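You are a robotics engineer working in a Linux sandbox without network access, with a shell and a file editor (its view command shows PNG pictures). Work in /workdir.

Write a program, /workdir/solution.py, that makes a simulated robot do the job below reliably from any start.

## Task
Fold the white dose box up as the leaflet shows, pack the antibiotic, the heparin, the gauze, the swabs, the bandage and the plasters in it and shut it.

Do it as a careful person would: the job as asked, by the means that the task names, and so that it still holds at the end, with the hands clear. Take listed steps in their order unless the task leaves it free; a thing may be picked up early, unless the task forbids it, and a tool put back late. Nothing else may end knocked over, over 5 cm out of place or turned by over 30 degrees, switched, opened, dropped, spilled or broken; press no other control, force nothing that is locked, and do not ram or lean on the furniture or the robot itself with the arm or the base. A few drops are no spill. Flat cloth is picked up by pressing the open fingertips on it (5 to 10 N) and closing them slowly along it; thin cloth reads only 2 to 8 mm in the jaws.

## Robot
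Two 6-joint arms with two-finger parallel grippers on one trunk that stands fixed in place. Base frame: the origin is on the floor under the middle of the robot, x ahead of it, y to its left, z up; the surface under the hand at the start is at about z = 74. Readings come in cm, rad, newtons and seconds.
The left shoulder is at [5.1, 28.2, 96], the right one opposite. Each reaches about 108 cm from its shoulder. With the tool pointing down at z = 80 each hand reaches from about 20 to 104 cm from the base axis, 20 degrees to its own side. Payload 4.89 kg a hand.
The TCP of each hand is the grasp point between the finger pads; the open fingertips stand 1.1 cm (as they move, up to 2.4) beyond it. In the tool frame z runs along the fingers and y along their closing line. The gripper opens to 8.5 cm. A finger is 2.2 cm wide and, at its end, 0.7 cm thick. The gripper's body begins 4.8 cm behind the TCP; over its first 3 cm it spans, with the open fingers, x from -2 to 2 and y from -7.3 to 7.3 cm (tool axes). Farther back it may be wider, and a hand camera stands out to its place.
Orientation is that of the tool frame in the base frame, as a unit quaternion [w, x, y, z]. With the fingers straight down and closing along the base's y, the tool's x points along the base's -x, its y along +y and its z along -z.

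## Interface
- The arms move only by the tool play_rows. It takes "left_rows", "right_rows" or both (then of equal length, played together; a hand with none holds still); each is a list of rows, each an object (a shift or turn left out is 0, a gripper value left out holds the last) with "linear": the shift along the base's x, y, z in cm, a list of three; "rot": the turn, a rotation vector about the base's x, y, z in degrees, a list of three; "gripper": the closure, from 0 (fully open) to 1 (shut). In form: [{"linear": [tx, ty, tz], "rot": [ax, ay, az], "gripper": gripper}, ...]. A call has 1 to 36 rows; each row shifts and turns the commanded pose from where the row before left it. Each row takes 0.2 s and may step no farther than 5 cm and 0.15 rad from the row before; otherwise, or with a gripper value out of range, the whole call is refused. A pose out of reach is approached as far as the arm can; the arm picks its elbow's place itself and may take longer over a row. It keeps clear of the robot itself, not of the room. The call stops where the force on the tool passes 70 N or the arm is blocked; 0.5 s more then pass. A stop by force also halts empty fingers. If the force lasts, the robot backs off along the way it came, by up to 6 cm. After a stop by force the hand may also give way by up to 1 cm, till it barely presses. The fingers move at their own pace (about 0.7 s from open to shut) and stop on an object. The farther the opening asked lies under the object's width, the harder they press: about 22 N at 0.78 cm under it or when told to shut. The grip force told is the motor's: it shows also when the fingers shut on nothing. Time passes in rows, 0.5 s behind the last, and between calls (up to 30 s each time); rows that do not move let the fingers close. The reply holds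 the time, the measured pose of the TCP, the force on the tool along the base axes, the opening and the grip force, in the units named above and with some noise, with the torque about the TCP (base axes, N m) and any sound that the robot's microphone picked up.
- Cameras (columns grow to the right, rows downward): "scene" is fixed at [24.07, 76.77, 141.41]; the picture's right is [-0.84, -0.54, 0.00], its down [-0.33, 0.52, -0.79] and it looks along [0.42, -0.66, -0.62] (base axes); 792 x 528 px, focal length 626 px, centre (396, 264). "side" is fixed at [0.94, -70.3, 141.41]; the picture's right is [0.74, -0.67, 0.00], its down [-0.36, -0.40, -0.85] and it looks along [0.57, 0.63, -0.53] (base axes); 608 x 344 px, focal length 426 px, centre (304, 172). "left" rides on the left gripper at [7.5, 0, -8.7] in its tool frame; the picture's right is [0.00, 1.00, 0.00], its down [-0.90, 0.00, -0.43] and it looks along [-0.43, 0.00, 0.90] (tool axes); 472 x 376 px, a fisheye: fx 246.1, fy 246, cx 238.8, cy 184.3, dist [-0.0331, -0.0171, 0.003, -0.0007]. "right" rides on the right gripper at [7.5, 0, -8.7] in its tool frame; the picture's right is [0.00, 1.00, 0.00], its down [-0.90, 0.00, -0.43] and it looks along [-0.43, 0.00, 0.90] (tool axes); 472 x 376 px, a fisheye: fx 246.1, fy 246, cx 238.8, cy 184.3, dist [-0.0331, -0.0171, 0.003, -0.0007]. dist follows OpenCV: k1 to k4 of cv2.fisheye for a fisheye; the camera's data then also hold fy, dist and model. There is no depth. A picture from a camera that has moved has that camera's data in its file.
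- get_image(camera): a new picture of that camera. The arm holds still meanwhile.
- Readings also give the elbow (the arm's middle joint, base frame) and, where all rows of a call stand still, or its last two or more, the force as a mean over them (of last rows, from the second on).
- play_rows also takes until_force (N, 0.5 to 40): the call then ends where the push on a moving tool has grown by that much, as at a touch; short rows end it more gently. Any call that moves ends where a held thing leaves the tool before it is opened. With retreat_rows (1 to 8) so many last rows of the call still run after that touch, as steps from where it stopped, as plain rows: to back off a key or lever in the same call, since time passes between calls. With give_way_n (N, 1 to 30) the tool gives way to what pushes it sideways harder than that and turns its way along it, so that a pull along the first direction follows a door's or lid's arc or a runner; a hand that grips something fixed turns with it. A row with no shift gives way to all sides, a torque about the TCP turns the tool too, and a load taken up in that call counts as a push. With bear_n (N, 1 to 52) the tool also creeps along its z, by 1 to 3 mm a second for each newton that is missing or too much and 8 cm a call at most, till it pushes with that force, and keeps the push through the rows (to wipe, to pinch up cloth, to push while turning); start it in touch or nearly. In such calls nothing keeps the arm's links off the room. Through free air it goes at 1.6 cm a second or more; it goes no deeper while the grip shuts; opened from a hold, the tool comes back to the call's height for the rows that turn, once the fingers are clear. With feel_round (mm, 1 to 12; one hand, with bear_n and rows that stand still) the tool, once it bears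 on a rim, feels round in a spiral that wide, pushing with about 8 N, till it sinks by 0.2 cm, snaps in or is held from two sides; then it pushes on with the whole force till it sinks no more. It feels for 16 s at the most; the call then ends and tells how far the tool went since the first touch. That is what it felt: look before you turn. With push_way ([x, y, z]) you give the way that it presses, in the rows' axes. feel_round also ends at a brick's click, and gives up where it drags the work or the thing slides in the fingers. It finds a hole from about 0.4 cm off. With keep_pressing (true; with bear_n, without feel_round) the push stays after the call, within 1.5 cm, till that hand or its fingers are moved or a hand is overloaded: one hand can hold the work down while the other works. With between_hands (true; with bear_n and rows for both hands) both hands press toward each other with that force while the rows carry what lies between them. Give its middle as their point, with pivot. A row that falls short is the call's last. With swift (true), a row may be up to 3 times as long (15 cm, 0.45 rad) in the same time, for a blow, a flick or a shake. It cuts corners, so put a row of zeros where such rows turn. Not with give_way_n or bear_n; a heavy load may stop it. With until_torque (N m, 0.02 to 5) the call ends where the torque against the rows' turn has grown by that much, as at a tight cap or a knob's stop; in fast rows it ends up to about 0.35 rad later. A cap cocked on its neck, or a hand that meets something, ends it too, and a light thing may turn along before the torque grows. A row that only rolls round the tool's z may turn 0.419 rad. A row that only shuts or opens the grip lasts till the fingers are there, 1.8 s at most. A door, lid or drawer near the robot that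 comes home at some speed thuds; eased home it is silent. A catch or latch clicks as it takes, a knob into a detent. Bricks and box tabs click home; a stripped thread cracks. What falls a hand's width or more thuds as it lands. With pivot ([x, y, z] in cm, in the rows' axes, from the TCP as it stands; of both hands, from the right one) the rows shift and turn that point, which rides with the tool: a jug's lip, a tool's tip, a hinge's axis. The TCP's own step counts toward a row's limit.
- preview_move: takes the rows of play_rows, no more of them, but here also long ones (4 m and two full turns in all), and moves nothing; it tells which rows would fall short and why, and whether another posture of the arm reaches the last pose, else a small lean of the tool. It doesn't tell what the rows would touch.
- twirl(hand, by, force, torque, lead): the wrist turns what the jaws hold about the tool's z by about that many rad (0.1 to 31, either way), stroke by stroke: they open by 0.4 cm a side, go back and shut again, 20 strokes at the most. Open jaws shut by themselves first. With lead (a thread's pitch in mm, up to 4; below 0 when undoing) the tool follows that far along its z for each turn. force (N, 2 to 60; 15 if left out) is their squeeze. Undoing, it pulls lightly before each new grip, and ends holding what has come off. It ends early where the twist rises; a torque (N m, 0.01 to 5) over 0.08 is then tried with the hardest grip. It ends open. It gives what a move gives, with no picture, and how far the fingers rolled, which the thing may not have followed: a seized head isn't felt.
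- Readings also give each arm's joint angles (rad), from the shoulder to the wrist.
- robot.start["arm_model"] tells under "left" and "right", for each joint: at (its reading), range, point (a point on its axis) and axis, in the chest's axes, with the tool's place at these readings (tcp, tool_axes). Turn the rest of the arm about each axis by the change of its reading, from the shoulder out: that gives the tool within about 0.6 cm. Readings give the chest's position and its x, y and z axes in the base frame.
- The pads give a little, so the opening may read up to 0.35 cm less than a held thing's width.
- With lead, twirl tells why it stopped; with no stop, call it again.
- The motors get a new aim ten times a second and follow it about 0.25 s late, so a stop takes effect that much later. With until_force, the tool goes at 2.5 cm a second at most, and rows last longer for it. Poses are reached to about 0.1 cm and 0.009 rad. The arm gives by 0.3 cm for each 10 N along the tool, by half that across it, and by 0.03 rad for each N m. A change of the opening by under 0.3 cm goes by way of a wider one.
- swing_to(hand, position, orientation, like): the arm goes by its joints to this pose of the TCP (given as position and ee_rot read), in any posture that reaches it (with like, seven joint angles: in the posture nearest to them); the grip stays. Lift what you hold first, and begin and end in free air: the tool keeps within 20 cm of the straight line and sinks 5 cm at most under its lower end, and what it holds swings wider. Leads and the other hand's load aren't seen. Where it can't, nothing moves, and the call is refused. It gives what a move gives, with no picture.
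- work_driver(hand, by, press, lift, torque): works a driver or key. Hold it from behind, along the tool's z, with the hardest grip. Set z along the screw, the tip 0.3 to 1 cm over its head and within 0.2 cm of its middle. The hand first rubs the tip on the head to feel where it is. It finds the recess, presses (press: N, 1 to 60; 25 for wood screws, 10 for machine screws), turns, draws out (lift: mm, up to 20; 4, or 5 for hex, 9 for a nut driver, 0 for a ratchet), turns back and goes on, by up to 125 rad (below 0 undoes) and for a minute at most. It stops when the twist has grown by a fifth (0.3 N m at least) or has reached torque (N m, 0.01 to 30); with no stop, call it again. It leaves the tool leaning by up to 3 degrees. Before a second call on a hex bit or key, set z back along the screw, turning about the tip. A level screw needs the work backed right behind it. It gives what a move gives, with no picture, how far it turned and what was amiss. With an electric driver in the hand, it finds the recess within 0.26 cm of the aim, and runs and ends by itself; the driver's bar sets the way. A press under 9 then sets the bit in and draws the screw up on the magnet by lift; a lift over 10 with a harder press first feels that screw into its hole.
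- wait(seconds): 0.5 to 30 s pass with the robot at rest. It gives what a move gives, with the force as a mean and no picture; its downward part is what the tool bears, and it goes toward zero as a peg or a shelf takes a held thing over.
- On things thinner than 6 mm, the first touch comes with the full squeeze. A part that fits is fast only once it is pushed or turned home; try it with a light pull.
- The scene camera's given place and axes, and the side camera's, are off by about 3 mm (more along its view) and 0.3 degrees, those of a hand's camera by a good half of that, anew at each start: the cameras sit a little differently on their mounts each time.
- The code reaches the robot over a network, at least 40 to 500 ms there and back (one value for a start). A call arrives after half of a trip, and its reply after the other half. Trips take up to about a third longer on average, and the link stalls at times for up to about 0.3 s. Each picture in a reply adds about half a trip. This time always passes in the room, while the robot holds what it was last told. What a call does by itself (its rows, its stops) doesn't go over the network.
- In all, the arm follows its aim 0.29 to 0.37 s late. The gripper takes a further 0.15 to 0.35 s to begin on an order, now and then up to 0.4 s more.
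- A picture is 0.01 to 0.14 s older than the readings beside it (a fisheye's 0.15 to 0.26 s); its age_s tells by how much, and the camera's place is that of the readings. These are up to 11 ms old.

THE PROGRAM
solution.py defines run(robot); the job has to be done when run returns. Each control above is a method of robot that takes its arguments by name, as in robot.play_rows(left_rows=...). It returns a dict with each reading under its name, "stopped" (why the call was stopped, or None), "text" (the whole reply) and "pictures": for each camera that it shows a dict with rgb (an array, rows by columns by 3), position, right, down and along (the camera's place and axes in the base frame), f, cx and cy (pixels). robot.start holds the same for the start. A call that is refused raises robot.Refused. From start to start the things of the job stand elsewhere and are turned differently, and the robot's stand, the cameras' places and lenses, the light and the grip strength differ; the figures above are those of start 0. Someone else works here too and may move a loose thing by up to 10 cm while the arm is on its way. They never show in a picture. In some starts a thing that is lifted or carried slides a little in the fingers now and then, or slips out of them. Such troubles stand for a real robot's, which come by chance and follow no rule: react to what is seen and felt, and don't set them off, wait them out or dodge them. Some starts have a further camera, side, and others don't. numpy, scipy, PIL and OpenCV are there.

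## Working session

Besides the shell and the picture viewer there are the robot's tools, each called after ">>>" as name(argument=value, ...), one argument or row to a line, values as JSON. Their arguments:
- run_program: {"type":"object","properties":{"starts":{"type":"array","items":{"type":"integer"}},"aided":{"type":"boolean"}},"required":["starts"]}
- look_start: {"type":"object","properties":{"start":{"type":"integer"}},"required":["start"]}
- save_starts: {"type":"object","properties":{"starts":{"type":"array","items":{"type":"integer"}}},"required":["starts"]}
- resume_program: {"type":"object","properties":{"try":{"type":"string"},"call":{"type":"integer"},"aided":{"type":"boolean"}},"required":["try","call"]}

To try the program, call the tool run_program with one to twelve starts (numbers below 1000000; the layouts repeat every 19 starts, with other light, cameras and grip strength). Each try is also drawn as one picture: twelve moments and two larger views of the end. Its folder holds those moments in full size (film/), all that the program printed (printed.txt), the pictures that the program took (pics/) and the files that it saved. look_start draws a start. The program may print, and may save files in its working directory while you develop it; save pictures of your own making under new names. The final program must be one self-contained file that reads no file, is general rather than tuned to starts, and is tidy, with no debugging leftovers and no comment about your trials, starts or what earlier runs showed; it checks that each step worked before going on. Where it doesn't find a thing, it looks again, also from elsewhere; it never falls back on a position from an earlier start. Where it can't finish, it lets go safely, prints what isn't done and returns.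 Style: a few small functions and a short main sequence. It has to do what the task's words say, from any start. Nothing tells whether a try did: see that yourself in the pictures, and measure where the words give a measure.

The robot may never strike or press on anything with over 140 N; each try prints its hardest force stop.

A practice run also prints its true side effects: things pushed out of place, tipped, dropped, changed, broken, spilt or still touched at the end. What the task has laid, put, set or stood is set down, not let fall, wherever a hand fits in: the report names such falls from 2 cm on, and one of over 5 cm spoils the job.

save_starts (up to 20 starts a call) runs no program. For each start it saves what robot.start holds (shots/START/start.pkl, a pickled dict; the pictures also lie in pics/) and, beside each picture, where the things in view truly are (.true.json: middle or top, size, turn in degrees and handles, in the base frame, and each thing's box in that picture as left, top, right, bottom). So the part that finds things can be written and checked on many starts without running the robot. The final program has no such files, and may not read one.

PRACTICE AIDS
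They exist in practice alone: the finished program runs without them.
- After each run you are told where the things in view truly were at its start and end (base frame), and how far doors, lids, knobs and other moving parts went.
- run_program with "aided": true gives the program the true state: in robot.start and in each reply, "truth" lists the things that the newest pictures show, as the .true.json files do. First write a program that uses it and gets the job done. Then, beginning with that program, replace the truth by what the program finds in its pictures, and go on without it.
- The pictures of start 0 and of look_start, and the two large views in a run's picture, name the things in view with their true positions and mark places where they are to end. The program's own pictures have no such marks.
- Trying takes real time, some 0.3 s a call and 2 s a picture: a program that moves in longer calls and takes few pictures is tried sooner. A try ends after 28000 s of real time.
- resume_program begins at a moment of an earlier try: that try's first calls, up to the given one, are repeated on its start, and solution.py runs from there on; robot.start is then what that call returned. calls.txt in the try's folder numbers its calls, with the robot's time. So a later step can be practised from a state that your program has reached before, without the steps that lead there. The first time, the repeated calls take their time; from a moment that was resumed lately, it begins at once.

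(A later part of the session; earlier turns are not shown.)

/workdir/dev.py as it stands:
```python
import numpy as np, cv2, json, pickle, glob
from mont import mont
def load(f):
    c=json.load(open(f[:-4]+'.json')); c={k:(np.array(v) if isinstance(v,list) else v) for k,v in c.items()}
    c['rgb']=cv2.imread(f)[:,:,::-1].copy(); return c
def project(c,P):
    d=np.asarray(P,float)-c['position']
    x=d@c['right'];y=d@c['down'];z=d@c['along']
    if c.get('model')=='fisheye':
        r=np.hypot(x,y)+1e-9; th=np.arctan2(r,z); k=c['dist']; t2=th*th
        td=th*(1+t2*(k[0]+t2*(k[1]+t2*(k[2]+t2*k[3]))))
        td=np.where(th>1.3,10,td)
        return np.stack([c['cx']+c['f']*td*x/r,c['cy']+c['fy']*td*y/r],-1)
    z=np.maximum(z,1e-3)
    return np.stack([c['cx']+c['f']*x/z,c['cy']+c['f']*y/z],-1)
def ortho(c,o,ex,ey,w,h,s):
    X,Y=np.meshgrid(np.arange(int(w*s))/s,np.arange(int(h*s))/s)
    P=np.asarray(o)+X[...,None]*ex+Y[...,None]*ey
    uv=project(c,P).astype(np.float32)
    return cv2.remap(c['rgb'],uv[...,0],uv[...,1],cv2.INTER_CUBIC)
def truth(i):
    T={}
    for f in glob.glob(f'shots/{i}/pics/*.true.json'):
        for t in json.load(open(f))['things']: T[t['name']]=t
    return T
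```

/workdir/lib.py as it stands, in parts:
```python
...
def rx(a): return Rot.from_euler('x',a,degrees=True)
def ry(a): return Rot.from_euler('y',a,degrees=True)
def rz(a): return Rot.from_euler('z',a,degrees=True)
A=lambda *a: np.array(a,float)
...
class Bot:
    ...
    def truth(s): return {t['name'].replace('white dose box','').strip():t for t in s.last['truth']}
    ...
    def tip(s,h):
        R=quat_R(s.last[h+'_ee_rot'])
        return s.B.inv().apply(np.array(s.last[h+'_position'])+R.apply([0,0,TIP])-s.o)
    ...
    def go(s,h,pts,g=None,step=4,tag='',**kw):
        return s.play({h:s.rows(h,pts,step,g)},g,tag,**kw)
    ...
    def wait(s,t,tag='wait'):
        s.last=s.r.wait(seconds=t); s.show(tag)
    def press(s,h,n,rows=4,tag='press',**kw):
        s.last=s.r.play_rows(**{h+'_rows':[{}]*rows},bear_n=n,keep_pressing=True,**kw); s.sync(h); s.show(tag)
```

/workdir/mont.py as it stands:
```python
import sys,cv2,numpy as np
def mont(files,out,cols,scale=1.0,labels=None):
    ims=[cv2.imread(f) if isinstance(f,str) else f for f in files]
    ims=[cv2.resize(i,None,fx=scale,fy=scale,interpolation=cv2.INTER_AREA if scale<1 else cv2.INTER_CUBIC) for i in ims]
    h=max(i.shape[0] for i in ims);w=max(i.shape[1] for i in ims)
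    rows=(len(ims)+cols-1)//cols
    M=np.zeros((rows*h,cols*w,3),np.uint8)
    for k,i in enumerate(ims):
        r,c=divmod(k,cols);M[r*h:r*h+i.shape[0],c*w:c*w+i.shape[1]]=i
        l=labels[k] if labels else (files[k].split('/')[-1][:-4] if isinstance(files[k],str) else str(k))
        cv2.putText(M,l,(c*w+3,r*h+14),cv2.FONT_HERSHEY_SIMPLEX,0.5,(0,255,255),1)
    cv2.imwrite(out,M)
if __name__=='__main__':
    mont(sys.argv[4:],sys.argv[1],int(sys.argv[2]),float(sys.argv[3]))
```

>>> run_program(
  starts=[0],
  aided=true,
)

```text
start 0: the program ran to its end; ended at 30 s after 13 calls; force stops 0; side effects: dose box is still touched; picture: runs/005_start0/film.png
truly, at the start (base frame, cm): white dose box middle [63.8, 9.6, 74.1], turned 163.0 degrees; antibiotic middle [55.8, 41.5, 75.1], turned 90.0 degrees; white dose box inside top [63.8, 9.4, 74.3], turned 163.0 degrees; heparin middle [88.8, 38.4, 75.0], turned -105.0 degrees; gauze middle [65.1, 38.9, 75.0], turned -122.0 degrees; swabs middle [77.2, -33.1, 75.1], turned 83.0 degrees; bandage middle [56.0, -33.6, 75.2], turned -12.0 degrees; plasters middle [64.1, -50.2, 74.9], turned -92.0 degrees; white dose box right front ear middle [54.3, 25.4, 74.1], turned to -0.0 degrees (shut 90.0, open 0.0); white dose box wall top middle [68.4, 24.2, 74.1], turned to -0.0 degrees (shut 90.0, open 0.0); white dose box front wall middle [67.5, 21.3, 74.1], turned to -0.0 degrees (shut 90.0, open 0.0); white dose box inner wall middle [69.3, 27.0, 74.1], turned to -0.0 degrees (shut 90.0, open 0.0); white dose box lid middle [56.6, -13.5, 74.1], turned to 0.0 degrees (shut 90.0, open 0.0); white dose box lid flap middle [53.2, -24.3, 74.1], turned to 0.0 degrees (shut 90.0, open 0.0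); white dose box right lid wing middle [44.3, -10.0, 74.1], turned to 0.0 degrees (shut 90.0, open 0.0); white dose box right side middle [50.7, 13.7, 74.1], turned to 0.0 degrees (shut 90.0, open 0.0)
truly, at the end (base frame, cm): white dose box middle [63.8, 9.6, 74.1], turned 162.0 degrees; antibiotic middle [55.8, 41.5, 75.1], turned 90.0 degrees; white dose box inside top [63.8, 9.4, 74.3], turned 162.0 degrees; heparin middle [88.8, 38.4, 75.0], turned -105.0 degrees; gauze middle [65.1, 38.9, 75.0], turned -122.0 degrees; swabs middle [77.2, -33.1, 75.1], turned 83.0 degrees; bandage middle [56.0, -33.6, 75.2], turned -12.0 degrees; plasters middle [64.1, -50.2, 74.9], turned -92.0 degrees; white dose box front wall middle [67.5, 21.3, 74.1], turned to 0.0 degrees (shut 90.0, open 0.0); white dose box left side middle [77.0, 5.4, 74.1], turned to 0.0 degrees (shut 90.0, open 0.0); white dose box wall top middle [68.5, 24.2, 74.2], turned to -0.0 degrees (shut 90.0, open 0.0); white dose box left back ear middle [73.2, -6.3, 74.1], turned to 0.0 degrees (shut 90.0, open 0.0); white dose box inner wall middle [69.3, 26.9, 74.2], turned to -0.0 degrees (shut 90.0, open 0.0); white dose box right side middle [50.6, 13.7, 74.2], turned to 0.0 degrees (shut 90.0, open 0.0); white dose box left front ear middle [80.7, 17.0, 74.2], turned to 0.0 degrees (shut 90.0, open 0.0); white dose box right front ear middle [54.4, 25.4, 74.2], turned to 0.0 degrees (shut 90.0, open 0.0)
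truly, parts that move: white dose box right front ear turns from 90 (shut) to 0 (open) degrees: -0 at the start, -0 to -0 on the way, 0 at the end; white dose box wall top turns from 90 (shut) to 0 (open) degrees: -0 at the start, -0 to -0 on the way, -0 at the end; white dose box front wall turns from 90 (shut) to 0 (open) degrees: -0 at the start, -0 to -0 on the way, 0 at the end; white dose box inner wall turns from 90 (shut) to 0 (open) degrees: -0 at the start, -0 to -0 on the way, -0 at the end; white dose box lid turns from 90 (shut) to 0 (open) degrees: 0 at the start, 0 to 0 on the way, 0 at the end; white dose box lid flap turns from 90 (shut) to 0 (open) degrees: 0 at the start, 0 to 0 on the way, 0 at the end; white dose box right lid wing turns from 90 (shut) to 0 (open) degrees: 0 at the start, 0 to 0 on the way, 0 at the end; white dose box right side turns from 90 (shut) to 0 (open) degrees: 0 at the start, 0 to 0 on the way, 0 at the end
[2.6 w2] over l:[0.25 4.13 0.78] F[ 0.2 -1.  -1.1] o0.03 |  | box [63.8, 9.6, 74.1] 163.0 0 {}
[5.5 w5] press l:[0.22 4.14 0.33] F[-4.8  0.6 25.7] o0.03 r:[ -2.03 -28.61  31.56] F[0.9 0.5 0.3] o8.52 |  | box [63.8, 9.6, 74.1] 163.0 0 {}
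[8.9 w10] over r:[17.89 -4.85  1.03] F[0.3 0.1 0. ] o0.01 |  | box [63.8, 9.6, 74.1] 163.0 0 {}
[9.9 w11] up r:[17.89 -4.87  0.18] F[-0.2  0.   0.4] o0.01 |  | box [63.8, 9.6, 74.1] 163.0 0 {}
[12.4 w14] edge r:[17.57 -4.96  0.23] F[9.7 1.2 0.2] o0.01 |  | box [63.8, 9.6, 74.1] 163.0 0 {'ls': 0.8}
[13.5 w16] wait l:[0.22 4.14 0.33] F[-5.1 -0.5 25.1] o0.03 r:[17.56 -4.97  0.23] F[9.5 0.1 0.2] o0.01 |  | box [63.8, 9.6, 74.1] 162.0 0 {'ls': 0.9}
[15.4 w18] arc10 r:[17.45 -4.98  1.08] F[ 8.3 -0.3 -1.9] o0.01 |  | box [63.8, 9.6, 74.1] 162.0 0 {'ls': 10.3}
[17.2 w20] arc20 r:[16.92 -4.99  1.96] F[ 0.3  0.4 -0.3] o0.01 |  | box [63.8, 9.6, 74.1] 162.0 0 {}
[19.1 w22] arc40 r:[15.9  -4.97  3.57] F[-0.2 -0.3  0.3] o0.01 |  | box [63.8, 9.6, 74.1] 162.0 0 {}
[21.9 w26] arc60 r:[14.58 -4.92  4.7 ] F[-1.1 -0.2  0.4] o0.01 |  | box [63.8, 9.6, 74.1] 162.0 0 {}
[21.9 w27] pic l:[0.21 4.13 0.33] F[-4.4 -1.1 25.3] o0.03 r:[14.58 -4.92  4.7 ] F[-1.1 -0.2  0.4] o0.01 |  | box [63.8, 9.6, 74.1] 162.0 0 {}
[24.5 w30] release r:[18.6  -4.81  4.73] F[0.5 0.4 0.2] o0.01 |  | box [63.8, 9.6, 74.1] 162.0 0 {}
[30.2 w38] wait l:[0.22 4.14 0.33] F[-3.9 -1.1 24.4] o0.03 r:[18.63 -4.81  4.73] F[0.3 1.1 0. ] o0.01 |  | box [63.8, 9.6, 74.1] 162.0 0 {}
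```

```bash
cd /workdir; cat $(ls -d runs/*/ | tail -1)printed.txt | head -3
```

```text
[2.6 w2] over l:[0.25 4.13 0.78] F[ 0.2 -1.  -1.1] o0.03 |  | box [63.8, 9.6, 74.1] 163.0 0 {}
[5.5 w5] press l:[0.22 4.14 0.33] F[-4.8  0.6 25.7] o0.03 r:[ -2.03 -28.61  31.56] F[0.9 0.5 0.3] o8.52 |  | box [63.8, 9.6, 74.1] 163.0 0 {}
[8.9 w10] over r:[17.89 -4.85  1.03] F[0.3 0.1 0. ] o0.01 |  | box [63.8, 9.6, 74.1] 163.0 0 {}
```

```bash
cd /workdir; cat > exp.py <<'E'
def run(robot):
    b=Bot(robot)
    Rl=rx(-30); I=rz(0)
    b.go('left',[(A(0,4,8),Rl),(A(0,4,0.8),Rl)],g=1,tag='over')
    b.press('left',25,10,push_way=[0,0,-1])
    R=rx(0)
    b.go('right',[(A(18.2,-5,12),R),(A(18.2,-5,1),R)],g=1,tag='over')
    b.go('right',[(A(18.2,-5,-0.2),R)],tag='up')
    b.go('right',[(A(17.2,-5,-0.2),R)],step=0.1,tag='edge')
    t=A(17.2,-5,-0.1); r=5.35
    for a0,a1 in((0,10),(10,20),(20,30),(30,40),(40,60)):
        b.go('right',[(A(11.15+1.1+(r-0.3)*np.cos(a),-5,-0.0+(r-0.3)*np.sin(a)),R) for a in np.radians(np.linspace(a0,a1,6)[1:])],tag=f'arc{a1}')
    b.go('right',[(b.tip('right')+A(1,0,1.5),R),(A(19,-5,7),R)],step=0.5,tag='release')
    b.wait(5)
    for a1 in(75,90,110,130,150):
        R=ry(10) if a1<100 else ry(25)
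        b.go('right',[(A(19,-5,7),R),(A(19,-5,0.4),R)])
        b.go('right',[(A(11.15+1.1+3.5*np.cos(a),-5,0.4+3.8*np.sin(a)),R) for a in np.radians(np.linspace(0,a1,20))],tag=f'push{a1}')
        b.wait(0.5)
        b.go('right',[(A(18,-5,7),R)],step=1,tag='release')
        b.wait(3)
    b.wait(20)
E
cat lib.py exp.py > solution.py
```

```text
(no output)
```

>>> run_program(
  starts=[0],
  aided=true,
)

```text
start 0: the program ran to its end; ended at 120 s after 38 calls; force stops 0; side effects: dose box is still touched; picture: runs/006_start0/film.png
truly, at the start (base frame, cm): white dose box middle [63.8, 9.6, 74.1], turned 163.0 degrees; antibiotic middle [55.8, 41.5, 75.1], turned 90.0 degrees; white dose box inside top [63.8, 9.4, 74.3], turned 163.0 degrees; heparin middle [88.8, 38.4, 75.0], turned -105.0 degrees; gauze middle [65.1, 38.9, 75.0], turned -122.0 degrees; swabs middle [77.2, -33.1, 75.1], turned 83.0 degrees; bandage middle [56.0, -33.6, 75.2], turned -12.0 degrees; plasters middle [64.1, -50.2, 74.9], turned -92.0 degrees; white dose box right front ear middle [54.3, 25.4, 74.1], turned to -0.0 degrees (shut 90.0, open 0.0); white dose box wall top middle [68.4, 24.2, 74.1], turned to -0.0 degrees (shut 90.0, open 0.0); white dose box front wall middle [67.5, 21.3, 74.1], turned to -0.0 degrees (shut 90.0, open 0.0); white dose box inner wall middle [69.3, 27.0, 74.1], turned to -0.0 degrees (shut 90.0, open 0.0); white dose box lid middle [56.6, -13.5, 74.1], turned to 0.0 degrees (shut 90.0, open 0.0); white dose box lid flap middle [53.2, -24.3, 74.1], turned to 0.0 degrees (shut 90.0, open 0.0); white dose box right lid wing middle [44.3, -10.0, 74.1], turned to 0.0 degrees (shut 90.0, open 0.0); white dose box right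 side middle [50.7, 13.7, 74.1], turned to 0.0 degrees (shut 90.0, open 0.0)
truly, at the end (base frame, cm): white dose box middle [63.9, 9.6, 74.1], turned 162.0 degrees; antibiotic middle [55.8, 41.5, 75.1], turned 90.0 degrees; white dose box inside top [63.9, 9.4, 74.3], turned 162.0 degrees; heparin middle [88.8, 38.4, 75.0], turned -105.0 degrees; gauze middle [65.1, 38.9, 75.0], turned -122.0 degrees; swabs middle [77.2, -33.1, 75.1], turned 83.0 degrees; bandage middle [56.0, -33.6, 75.2], turned -12.0 degrees; plasters middle [64.1, -50.2, 74.9], turned -92.0 degrees; white dose box front wall middle [67.7, 21.3, 74.1], turned to 0.0 degrees (shut 90.0, open 0.0); white dose box left side middle [77.1, 5.4, 74.1], turned to 0.0 degrees (shut 90.0, open 0.0); white dose box wall top middle [68.6, 24.2, 74.2], turned to -0.0 degrees (shut 90.0, open 0.0); white dose box left back ear middle [73.3, -6.3, 74.2], turned to 0.0 degrees (shut 90.0, open 0.0); white dose box inner wall middle [69.5, 27.0, 74.2], turned to -0.0 degrees (shut 90.0, open 0.0); white dose box right side middle [50.7, 13.8, 74.2], turned to 0.0 degrees (shut 90.0, open 0.0); white dose box left front ear middle [80.8, 17.0, 74.2], turned to 0.0 degrees (shut 90.0, open 0.0); white dose box right front ear middle [54.5, 25.5, 74.2], turned to 0.0 degrees (shut 90.0, open 0.0)
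truly, parts that move: white dose box right front ear turns from 90 (shut) to 0 (open) degrees: -0 at the start, -0 to -0 on the way, 0 at the end; white dose box wall top turns from 90 (shut) to 0 (open) degrees: -0 at the start, -0 to -0 on the way, -0 at the end; white dose box front wall turns from 90 (shut) to 0 (open) degrees: -0 at the start, -0 to -0 on the way, 0 at the end; white dose box inner wall turns from 90 (shut) to 0 (open) degrees: -0 at the start, -0 to -0 on the way, -0 at the end; white dose box lid turns from 90 (shut) to 0 (open) degrees: 0 at the start, 0 to 0 on the way, 0 at the end; white dose box lid flap turns from 90 (shut) to 0 (open) degrees: 0 at the start, 0 to 0 on the way, 0 at the end; white dose box right lid wing turns from 90 (shut) to 0 (open) degrees: 0 at the start, 0 to 0 on the way, 0 at the end; white dose box right side turns from 90 (shut) to 0 (open) degrees: 0 at the start, 0 to 0 on the way, 0 at the end
04  3.97] F[ 0.3  0.2 -0.2] o0.0 |  | box [63.9, 9.6, 74.1] 162.0 0 {}
[66.3 w101] wait l:[0.27 4.12 0.33] F[-4.5 -0.9 24.5] o0.03 r:[10.81 -5.04  3.98] F[ 0.2 -0.3  0.3] o0.0 |  | box [63.9, 9.6, 74.1] 162.0 0 {}
[68.5 w105] release r:[16.21 -5.1   6.29] F[ 0.6 -0.1 -0.3] o0.0 | right hand out of reach, approached as far as the arm can: row 7 (row 7: joint 3 at its end (1 is at the shoulder); short by 0.8 cm and 0.0 rad) | box [63.9, 9.6, 74.1] 162.0 0 {}
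[72.2 w110] wait l:[0.28 4.12 0.33] F[-4.5 -1.5 24.6] o0.03 r:[16.21 -5.11  6.3 ] F[ 0.1  0.6 -0.7] o0.0 |  | box [63.9, 9.6, 74.1] 162.0 0 {}
[73.2 w112]  r:[16.38 -5.18  6.32] F[ 0.1 -0.3  0.4] o0.0 | right hand out of reach, approached as far as the arm can: row 1 (row 1: joint 3 at its end (1 is at the shoulder); short by 2.8 cm and 0.0 rad) | box [63.9, 9.6, 74.1] 162.0 0 {}
[78.2 w119] push130 r:[ 9.89 -4.88  3.39] F[-0.8 -0.5 -1. ] o0.0 |  | box [63.9, 9.6, 74.1] 162.0 0 {}
[79.4 w121] wait l:[0.29 4.13 0.33] F[-3.8 -1.3 24.9] o0.03 r:[ 9.9  -4.91  3.34] F[-0.4 -0.2  0.1] o0.0 |  | box [63.9, 9.6, 74.1] 162.0 0 {}
[81.8 w125] release r:[16.39 -5.03  6.11] F[ 1.1  0.9 -0.7] o0.0 | right hand out of reach, approached as far as the arm can: row 8 (row 8: joint 3 at its end (1 is at the shoulder); short by 0.8 cm and 0.0 rad) | box [63.9, 9.6, 74.1] 162.0 0 {}
[85.4 w129] wait l:[0.29 4.13 0.33] F[-2.9 -1.8 24.4] o0.03 r:[16.39 -5.03  6.12] F[ 0.8  1.1 -1.1] o0.0 |  | box [63.9, 9.6, 74.1] 162.0 0 {}
[86.5 w131]  r:[16.67 -5.15  6.21] F[-0.4 -0.1  0.2] o0.0 | right hand out of reach, approached as far as the arm can: row 1 (row 1: joint 3 at its end (1 is at the shoulder); short by 2.5 cm and 0.0 rad) | box [63.9, 9.6, 74.1] 162.0 0 {}
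[91.5 w139] push150 r:[ 9.2  -4.91  2.33] F[-0.8 -0.6 -0.2] o0.0 |  | box [63.9, 9.6, 74.1] 162.0 0 {}
[92.7 w141] wait l:[0.3  4.13 0.33] F[-5.2 -0.8 25.2] o0.03 r:[ 9.2  -4.91  2.34] F[-0.1 -0.4 -0.5] o0.0 |  | box [63.9, 9.6, 74.1] 162.0 0 {}
[95.5 w145] release r:[16.34 -5.08  6.19] F[ 0.2  0.6 -0.1] o0.0 | right hand out of reach, approached as far as the arm can: row 9 (row 9: joint 3 at its end (1 is at the shoulder); short by 1.0 cm and 0.0 rad) | box [63.9, 9.6, 74.1] 162.0 0 {}
[99.1 w149] wait l:[0.3  4.13 0.33] F[-3.3 -1.6 23.9] o0.03 r:[16.33 -5.08  6.2 ] F[-0.5  0.4  0.9] o0.0 |  | box [63.9, 9.6, 74.1] 162.0 0 {}
[119.8 w169] wait l:[0.29 4.14 0.33] F[-2.7 -1.  24.3] o0.03 r:[16.33 -5.08  6.2 ] F[-0.3  0.  -0.4] o0.0 |  | box [63.9, 9.6, 74.1] 162.0 0 {}
```

```bash
cd /workdir; cat $(ls -d runs/*/ | tail -1)printed.txt | head -18
```

```text
[2.6 w2] over l:[0.22 4.07 0.75] F[ 0.2 -1.  -1.1] o0.03 |  | box [63.8, 9.6, 74.1] 163.0 0 {}
[5.5 w5] press l:[0.19 4.08 0.33] F[-6.7 -1.1 26.3] o0.03 r:[ -2.04 -28.61  31.56] F[0.9 0.5 0.3] o8.52 |  | box [63.8, 9.6, 74.1] 163.0 0 {}
[9.1 w11] over r:[18.14 -4.92  1.  ] F[0.6 0.8 0.3] o0.0 |  | box [63.8, 9.6, 74.1] 163.0 0 {}
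[11.0 w13] up r:[18.18 -4.87 -0.03] F[-0.7  1.7  3.2] o0.0 |  | box [63.9, 9.6, 74.1] 163.0 0 {}
[13.9 w19] edge r:[17.6  -5.01  0.  ] F[10.6  1.6  2.2] o0.0 |  | box [63.9, 9.6, 74.1] 163.0 0 {}
[15.7 w22] arc10 r:[17.49 -5.02  0.82] F[ 8.3  0.2 -1.6] o0.0 |  | box [63.8, 9.6, 74.1] 162.0 0 {'ls': 9.1}
[17.6 w25] arc20 r:[17.35 -5.12  1.51] F[10.   0.1 -2.8] o0.0 |  | box [63.8, 9.6, 74.1] 162.0 0 {'ls': 14.3}
[19.4 w28] arc30 r:[16.56 -5.07  2.45] F[0.3 0.6 1.2] o0.0 |  | box [63.8, 9.6, 74.1] 162.0 0 {}
[21.2 w31] arc40 r:[16.08 -5.    3.18] F[-0.1 -0.7 -1.2] o0.0 |  | box [63.8, 9.6, 74.1] 162.0 0 {}
[23.1 w34] arc60 r:[14.77 -4.98  4.3 ] F[ 0.1  0.4 -1.3] o0.0 |  | box [63.8, 9.6, 74.1] 162.0 0 {}
[26.1 w39] release r:[18.93 -4.98  7.02] F[0.3 0.3 0.4] o0.0 |  | box [63.8, 9.6, 74.1] 162.0 0 {}
[31.8 w46] wait l:[0.22 4.09 0.33] F[-6.4 -2.7 25.4] o0.03 r:[18.92 -4.98  7.01] F[-0.5 -0.6 -0.3] o0.0 |  | box [63.8, 9.6, 74.1] 162.0 0 {}
[33.4 w49]  r:[19.04 -4.96  0.4 ] F[0.2 0.7 0.9] o0.0 |  | box [63.8, 9.6, 74.1] 162.0 0 {}
[38.3 w56] push75 r:[13.15 -5.04  4.06] F[ 0.9 -0.5  0.1] o0.0 |  | box [63.9, 9.6, 74.1] 162.0 0 {}
[39.6 w59] wait l:[0.23 4.1  0.33] F[-4.7 -2.  25.1] o0.03 r:[13.13 -5.04  4.06] F[ 0.2  0.9 -0.8] o0.0 |  | box [63.9, 9.6, 74.1] 162.0 0 {}
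[41.7 w62] release r:[17.96 -5.06  7.09] F[-0.3 -1.  -0.4] o0.0 |  | box [63.9, 9.6, 74.1] 162.0 0 {}
[45.3 w68] wait l:[0.25 4.12 0.33] F[-4.5 -2.6 24.8] o0.03 r:[17.96 -5.06  7.08] F[ 0.7  0.4 -0.6] o0.0 |  | box [63.9, 9.6, 74.1] 162.0 0 {}
[46.8 w70]  r:[18.87 -5.02  0.23] F[-0.1 -0.1 -0.1] o0.0 |  | box [63.9, 9.6, 74.1] 162.0 0 {}
```

```bash
cd /workdir; cat > exp.py <<'E'
def run(robot):
    b=Bot(robot)
    Rl=rx(-35); I=rz(0)
    b.go('left',[(A(3,4,8),Rl),(A(3,4,0.8),Rl)],g=1,tag='over')
    b.press('left',45,10,push_way=[0,0,-1])
    R=ry(-30)
    off=R.apply([1.1,0,0])
    def at(a,r=4.2):
        a=np.radians(a); return A(-11.15-r*np.cos(a)-0.15*np.sin(a),-7,0.15+r*np.sin(a)-0.15*np.cos(a))-off
    b.go('right',[(A(-19,-7,12),R),(A(-19,-7,-1.2),R),(A(-16.3,-7,-1.2),R)],g=1,tag='under')
    prev=-10
    for a1 in(10,20,35,50,70,90,110,130):
        b.go('right',[(at(a),R) for a in np.linspace(prev,a1,10)]+[(at(a1),R)]*4,tag=f'push{a1}')
        prev=max(-10,a1-60)
        b.go('right',[(at(a),R) for a in np.linspace(a1,prev,8)],tag=f'back')
    b.wait(10)
    b.go('right',[(at(a),R) for a in np.linspace(prev,130,10)],tag=f'push')
    b.wait(10)
    b.go('right',[(at(a),R) for a in np.linspace(130,prev,8)],tag=f'back')
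    R=rx(0)
    b.go('right',[(A(-18,-7,12),R),(A(18.2,-5,12),R),(A(18.2,-5,1),R)],g=1,tag='over')
    b.go('right',[(A(18.2,-5,-0.4),R)],tag='up')
    b.go('right',[(A(16.7,-5,-0.4),R)],step=0.2,tag='edge')
    r=5.35
    for a0,a1 in((0,10),(10,20),(20,30),(30,40),(40,60)):
        b.go('right',[(A(11.15+1.1+r*np.cos(a)-0.8,-5,-0.1+r*np.sin(a)),R) for a in np.radians(np.linspace(a0,a1,4)[1:])],tag=f'arc{a1}')
E
cat lib.py exp.py > solution.py
```

```text
(no output)
```

>>> run_program(
  starts=[0],
  aided=true,
)

```text
start 0: the program ran to its end; ended at 100 s after 31 calls; force stops 0; side effects: dose box is still touched; dose box left side is still touched; picture: runs/007_start0/film.png
truly, at the start (base frame, cm): white dose box middle [63.8, 9.6, 74.1], turned 163.0 degrees; antibiotic middle [55.8, 41.5, 75.1], turned 90.0 degrees; white dose box inside top [63.8, 9.4, 74.3], turned 163.0 degrees; heparin middle [88.8, 38.4, 75.0], turned -105.0 degrees; gauze middle [65.1, 38.9, 75.0], turned -122.0 degrees; swabs middle [77.2, -33.1, 75.1], turned 83.0 degrees; bandage middle [56.0, -33.6, 75.2], turned -12.0 degrees; plasters middle [64.1, -50.2, 74.9], turned -92.0 degrees; white dose box right front ear middle [54.3, 25.4, 74.1], turned to -0.0 degrees (shut 90.0, open 0.0); white dose box wall top middle [68.4, 24.2, 74.1], turned to -0.0 degrees (shut 90.0, open 0.0); white dose box front wall middle [67.5, 21.3, 74.1], turned to -0.0 degrees (shut 90.0, open 0.0); white dose box inner wall middle [69.3, 27.0, 74.1], turned to -0.0 degrees (shut 90.0, open 0.0); white dose box lid middle [56.6, -13.5, 74.1], turned to 0.0 degrees (shut 90.0, open 0.0); white dose box lid flap middle [53.2, -24.3, 74.1], turned to 0.0 degrees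 (shut 90.0, open 0.0); white dose box right lid wing middle [44.3, -10.0, 74.1], turned to 0.0 degrees (shut 90.0, open 0.0); white dose box right side middle [50.7, 13.7, 74.1], turned to 0.0 degrees (shut 90.0, open 0.0)
truly, at the end (base frame, cm): white dose box middle [63.9, 9.7, 74.1], turned 162.0 degrees; antibiotic middle [55.8, 41.5, 75.1], turned 90.0 degrees; white dose box inside top [63.8, 9.6, 74.3], turned 162.0 degrees; heparin middle [88.8, 38.4, 75.0], turned -105.0 degrees; gauze middle [65.1, 38.9, 75.0], turned -122.0 degrees; swabs middle [77.2, -33.1, 75.1], turned 83.0 degrees; bandage middle [56.0, -33.6, 75.2], turned -12.0 degrees; plasters middle [64.1, -50.2, 74.9], turned -92.0 degrees; white dose box left side middle [75.6, 5.9, 76.6], turned to 64.6 degrees (shut 90.0, open 0.0); white dose box front wall middle [67.7, 21.4, 74.2], turned to 0.1 degrees (shut 90.0, open 0.0); white dose box left back ear middle [71.7, -5.8, 76.5], turned to 0.1 degrees (shut 90.0, open 0.0); white dose box wall top middle [68.7, 24.3, 74.2], turned to -0.0 degrees (shut 90.0, open 0.0); white dose box left front ear middle [79.4, 17.5, 76.5], turned to 0.1 degrees (shut 90.0, open 0.0); white dose box inner wall middle [69.6, 27.1, 74.2], turned to -0.0 degrees (shut 90.0, open 0.0); white dose box right side middle [52.6, 13.5, 76.7], turned to 73.2 degrees (shut 90.0, open 0.0); white dose box right front ear middle [56.4, 25.1, 76.7], turned to 0.0 degrees (shut 90.0, open 0.0)
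truly, parts that move: white dose box right front ear turns from 90 (shut) to 0 (open) degrees: -0 at the start, -0 to -0 on the way, 0 at the end; white dose box wall top turns from 90 (shut) to 0 (open) degrees: -0 at the start, -0 to -0 on the way, -0 at the end; white dose box front wall turns from 90 (shut) to 0 (open) degrees: -0 at the start, -0 to 0.1 on the way, 0.1 at the end; white dose box inner wall turns from 90 (shut) to 0 (open) degrees: -0 at the start, -0 to -0 on the way, -0 at the end; white dose box lid turns from 90 (shut) to 0 (open) degrees: 0 at the start, 0 to 0 on the way, 0 at the end; white dose box lid flap turns from 90 (shut) to 0 (open) degrees: 0 at the start, 0 to 0 on the way, 0 at the end; white dose box right lid wing turns from 90 (shut) to 0 (open) degrees: 0 at the start, 0 to 0 on the way, 0 at the end; white dose box right side turns from 90 (shut) to 0 (open) degrees: 0 at the start, 0 to 124 on the way, 73.2 at the end
': 46.1}
[33.5 w40] back r:[-16.26  -7.01  -1.28] F[ 0.   0.5 -0.3] o0.0 |  | box [64.1, 9.5, 74.1] 163.0 0 {'rs': 21.4}
[37.1 w45] push70 r:[-13.89  -7.06   3.56] F[-5.1 -0.1 -2. ] o0.0 |  | box [64.2, 9.5, 74.1] 163.0 0 {'rs': 62.3}
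[40.5 w49] back r:[-16.2   -7.01   0.11] F[-0.3  0.  -0.2] o0.0 |  | box [64.2, 9.5, 74.1] 163.0 0 {'rs': 30.5}
[44.1 w54] push90 r:[-12.38  -6.88   3.88] F[-3.9 -0.9  0.7] o0.0 |  | box [64.2, 9.5, 74.1] 163.0 0 {'rs': 82.0}
[46.6 w57] back r:[-15.81  -6.96   1.57] F[ 0.   0.2 -0.2] o0.0 |  | box [64.2, 9.5, 74.1] 163.0 0 {'rs': 41.7}
[50.3 w61] push110 r:[-10.97  -6.92   3.67] F[-2.7 -0.5  3.4] o0.0 |  | box [64.2, 9.5, 74.1] 163.0 0 {'rs': 101.1}
[52.7 w65] back r:[-14.82  -7.01   2.75] F[-0.1  0.1 -0.9] o0.0 |  | box [64.2, 9.5, 74.1] 163.0 0 {'rs': 52.1}
[56.3 w69] push130 r:[-9.51 -6.98  3.07] F[-3.1  0.7  2.6] o0.0 |  | box [64.2, 9.5, 74.1] 163.0 0 {'rs': 123.3}
[58.8 w72] back r:[-13.67  -6.96   3.48] F[ 0.2  0.1 -0.1] o0.0 |  | box [64.2, 9.5, 74.1] 163.0 0 {'rs': 65.0}
[69.5 w80] wait l:[3.53 4.21 0.39] F[-2.1 -1.8 45. ] o0.03 r:[-13.69  -6.95   3.47] F[-0.5 -0.1 -0.1] o0.0 |  | box [64.2, 9.5, 74.1] 163.0 0 {'rs': 65.0}
[72.3 w84] push r:[-9.56 -6.97  2.95] F[-1.7  2.7  2.6] o0.0 |  | box [64.2, 9.5, 74.1] 163.0 0 {'rs': 123.7}
[83.0 w93] wait l:[3.54 4.22 0.39] F[-1.3 -2.3 45.6] o0.03 r:[-9.53 -6.99  2.93] F[-1.8  1.8  2.2] o0.0 |  | box [64.2, 9.5, 74.1] 163.0 0 {'rs': 124.0}
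[85.4 w96] back r:[-13.65  -6.93   3.45] F[-0.2  1.  -0.6] o0.0 |  | box [64.2, 9.5, 74.1] 163.0 0 {'rs': 73.2}
[89.6 w101] over r:[18.12 -4.89  0.92] F[-0.1  0.1  0.2] o0.0 |  | box [64.2, 9.5, 74.1] 163.0 0 {'rs': 73.2}
[90.6 w103] up r:[18.14 -4.89 -0.02] F[-1.1  1.   7.1] o0.0 |  | box [64.2, 9.5, 74.1] 163.0 0 {'rs': 73.2}
[93.1 w108] edge r:[17.6  -5.16  0.01] F[20.9 -0.4  4.3] o0.0 |  | box [63.9, 9.7, 74.1] 162.0 0 {'rs': 73.2}
[94.5 w111] arc10 r:[17.46 -5.19  0.95] F[17.4 -2.6 -1.4] o0.0 |  | box [63.9, 9.7, 74.1] 162.0 0 {'ls': 10.5, 'rs': 73.2}
[96.0 w113] arc20 r:[17.21 -5.17  1.8 ] F[16.4 -3.7  0. ] o0.0 |  | box [63.9, 9.7, 74.1] 162.0 0 {'ls': 19.9, 'rs': 73.2}
[97.5 w116] arc30 r:[16.7  -5.19  2.85] F[14.6 -3.3  3.1] o0.0 |  | box [63.9, 9.7, 74.1] 162.0 0 {'ls': 32.6, 'rs': 73.2}
[98.9 w118] arc40 r:[16.11 -5.17  3.66] F[13.  -3.6  6.1] o0.0 |  | box [63.9, 9.7, 74.1] 162.0 0 {'ls': 43.5, 'rs': 73.2}
[100.4 w120] arc60 r:[14.5  -5.06  4.89] F[ 6.  -2.7  5.6] o0.0 |  | box [63.9, 9.7, 74.1] 162.0 0 {'ls': 64.6, 'rs': 73.2}
```

```bash
cd /workdir; cat $(ls -d runs/*/ | tail -1)printed.txt | head -16
```

```text
[2.6 w3] over l:[3.24 4.12 0.78] F[ 0.3 -1.  -1.1] o0.03 |  | box [63.8, 9.6, 74.1] 163.0 0 {}
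[5.5 w5] press l:[3.24 4.11 0.39] F[-12.5  -2.1  46. ] o0.03 r:[ -2.09 -28.64  31.59] F[0.9 0.5 0.3] o8.52 |  | box [63.8, 9.6, 74.1] 163.0 0 {}
[9.1 w10] under r:[-16.58  -7.01  -1.16] F[-8.3 -2.3  0.5] o0.0 |  | box [64.1, 9.5, 74.1] 163.0 0 {'rs': 1.1}
[12.8 w14] push10 r:[-16.44  -7.05  -0.05] F[-5.2  0.8 -4.2] o0.0 |  | box [64.1, 9.5, 74.1] 163.0 0 {'rs': 13.8}
[15.2 w19] back r:[-16.46  -7.05  -1.28] F[-5.9 -0.4 -0.2] o0.0 |  | box [64.1, 9.5, 74.1] 163.0 0 {'rs': 1.3}
[18.8 w23] push20 r:[-16.16  -7.09   0.65] F[-2.9 -0.7 -3.6] o0.0 |  | box [64.1, 9.5, 74.1] 163.0 0 {'rs': 22.0}
[21.3 w27] back r:[-16.27  -7.02  -1.33] F[-0.2 -1.1  0.1] o0.0 |  | box [64.1, 9.5, 74.1] 163.0 0 {'rs': 8.2}
[24.9 w31] push35 r:[-15.77  -7.12   1.72] F[-2.7  0.3 -3.4] o0.0 |  | box [64.1, 9.5, 74.1] 163.0 0 {'rs': 33.3}
[27.4 w34] back r:[-16.22  -7.04  -1.2 ] F[-0.   0.4  0.2] o0.0 |  | box [64.1, 9.5, 74.1] 163.0 0 {'rs': 14.3}
[31.0 w37] push50 r:[-15.02  -7.02   2.6 ] F[-2.4 -1.1 -4.5] o0.0 |  | box [64.1, 9.5, 74.1] 163.0 0 {'rs': 46.1}
[33.5 w40] back r:[-16.26  -7.01  -1.28] F[ 0.   0.5 -0.3] o0.0 |  | box [64.1, 9.5, 74.1] 163.0 0 {'rs': 21.4}
[37.1 w45] push70 r:[-13.89  -7.06   3.56] F[-5.1 -0.1 -2. ] o0.0 |  | box [64.2, 9.5, 74.1] 163.0 0 {'rs': 62.3}
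[40.5 w49] back r:[-16.2   -7.01   0.11] F[-0.3  0.  -0.2] o0.0 |  | box [64.2, 9.5, 74.1] 163.0 0 {'rs': 30.5}
[44.1 w54] push90 r:[-12.38  -6.88   3.88] F[-3.9 -0.9  0.7] o0.0 |  | box [64.2, 9.5, 74.1] 163.0 0 {'rs': 82.0}
[46.6 w57] back r:[-15.81  -6.96   1.57] F[ 0.   0.2 -0.2] o0.0 |  | box [64.2, 9.5, 74.1] 163.0 0 {'rs': 41.7}
[50.3 w61] push110 r:[-10.97  -6.92   3.67] F[-2.7 -0.5  3.4] o0.0 |  | box [64.2, 9.5, 74.1] 163.0 0 {'rs': 101.1}
```

```bash
cd /workdir
python3 -c "
from dev import *
ims=[]
for i in range(19):
    T=truth(i); b=T['white dose box']; c=np.array(b['centre']);c[2]=74
    a=np.radians(b['yaw']-180);u=np.array([np.cos(a),np.sin(a),0]);v=np.array([-np.sin(a),np.cos(a),0])
    o=[ortho(load(f'shots/{i}/pics/000_{n}.png'),c+40*u+50*v,-v,-u,110,70,4).astype(float) for n in('scene','side')]
    m=((o[0]+o[1])/2).astype(np.uint8)[:,:,::-1].copy()
    for k in range(0,71,10): cv2.line(m,(0,k*4),(6,k*4),(0,255,255))
    cv2.line(m,(100,80),(300,80),(0,0,255))
    ims.append(m)
    print(i,[(k[:3],tuple(np.round([(t['centre']-c)@u,(t['centre']-c)@v]).astype(int).tolist())) for k,t in T.items() if 'white' not in k])
mont(ims,'v/a.png',4)
"
```

```text
0 [('ant', (-17, 28)), ('hep', (15, 35)), ('gau', (-7, 28)), ('swa', (25, -37)), ('ban', (5, -44)), ('pla', (18, -57))]
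1 [('ant', (-9, 35)), ('hep', (7, 29)), ('gau', (28, 27)), ('swa', (31, -34)), ('ban', (1, -46)), ('pla', (22, -48))]
2 [('ant', (-15, 25)), ('hep', (-2, 32)), ('gau', (5, 26)), ('swa', (15, -40)), ('ban', (20, -57)), ('pla', (32, -32))]
3 [('ant', (1, 37)), ('hep', (10, 45)), ('gau', (33, 18)), ('swa', (-27, -44)), ('ban', (-16, -38)), ('pla', (-8, -45))]
4 [('ant', (20, 27)), ('hep', (-17, 22)), ('gau', (3, 34)), ('swa', (4, -48)), ('ban', (-10, -53)), ('pla', (17, -55))]
5 [('ant', (-12, 28)), ('hep', (9, 35)), ('gau', (24, 10)), ('swa', (-16, -53)), ('ban', (-16, -37)), ('pla', (2, -53))]
6 [('ant', (18, 30)), ('hep', (27, 38)), ('gau', (2, 33)), ('swa', (-16, -37)), ('ban', (13, -42)), ('pla', (-12, -50))]
7 [('ant', (-9, 36)), ('hep', (-1, 27)), ('gau', (21, 28)), ('swa', (-7, -46)), ('ban', (5, -55)), ('pla', (9, -46))]
8 [('ant', (-6, 39)), ('hep', (-17, 28)), ('gau', (11, 31)), ('swa', (21, -37)), ('ban', (23, -54)), ('pla', (42, -36))]
9 [('ant', (8, 42)), ('hep', (9, 27)), ('gau', (33, 13)), ('swa', (-20, -34)), ('ban', (-28, -47)), ('pla', (-9, -48))]
10 [('ant', (16, 25)), ('hep', (-5, 32)), ('gau', (20, 37)), ('swa', (-10, -52)), ('ban', (5, -62)), ('pla', (11, -49))]
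11 [('ant', (-12, 43)), ('hep', (3, 26)), ('gau', (15, 47)), ('swa', (14, -46)), ('ban', (-5, -46)), ('pla', (25, -42))]
12 [('ant', (-7, 34)), ('hep', (21, 27)), ('gau', (10, 34)), ('swa', (-15, -45)), ('ban', (-4, -54)), ('pla', (23, -40))]
13 [('ant', (-18, 33)), ('hep', (-19, 22)), ('gau', (-2, 41)), ('swa', (17, -33)), ('ban', (12, -41)), ('pla', (30, -28))]
14 [('ant', (-22, 21)), ('hep', (0, 31)), ('gau', (-22, 30)), ('swa', (11, -53)), ('ban', (7, -46)), ('pla', (23, -39))]
15 [('ant', (-6, 28)), ('hep', (-20, 37)), ('gau', (9, 32)), ('swa', (-25, -43)), ('ban', (-13, -58)), ('pla', (12, -57))]
16 [('ant', (-20, 13)), ('hep', (-4, 30)), ('gau', (16, 31)), ('swa', (0, -47)), ('ban', (-13, -46)), ('pla', (-19, -61))]
17 [('ant', (14, 33)), ('hep', (0, 38)), ('gau', (31, 15)), ('swa', (-13, -43)), ('ban', (-21, -40)), ('pla', (8, -58))]
18 [('ant', (-8, 40)), ('hep', (-2, 48)), ('gau', (6, 34)), ('swa', (-19, -48)), ('ban', (-3, -47)), ('pla', (-22, -35))]
```

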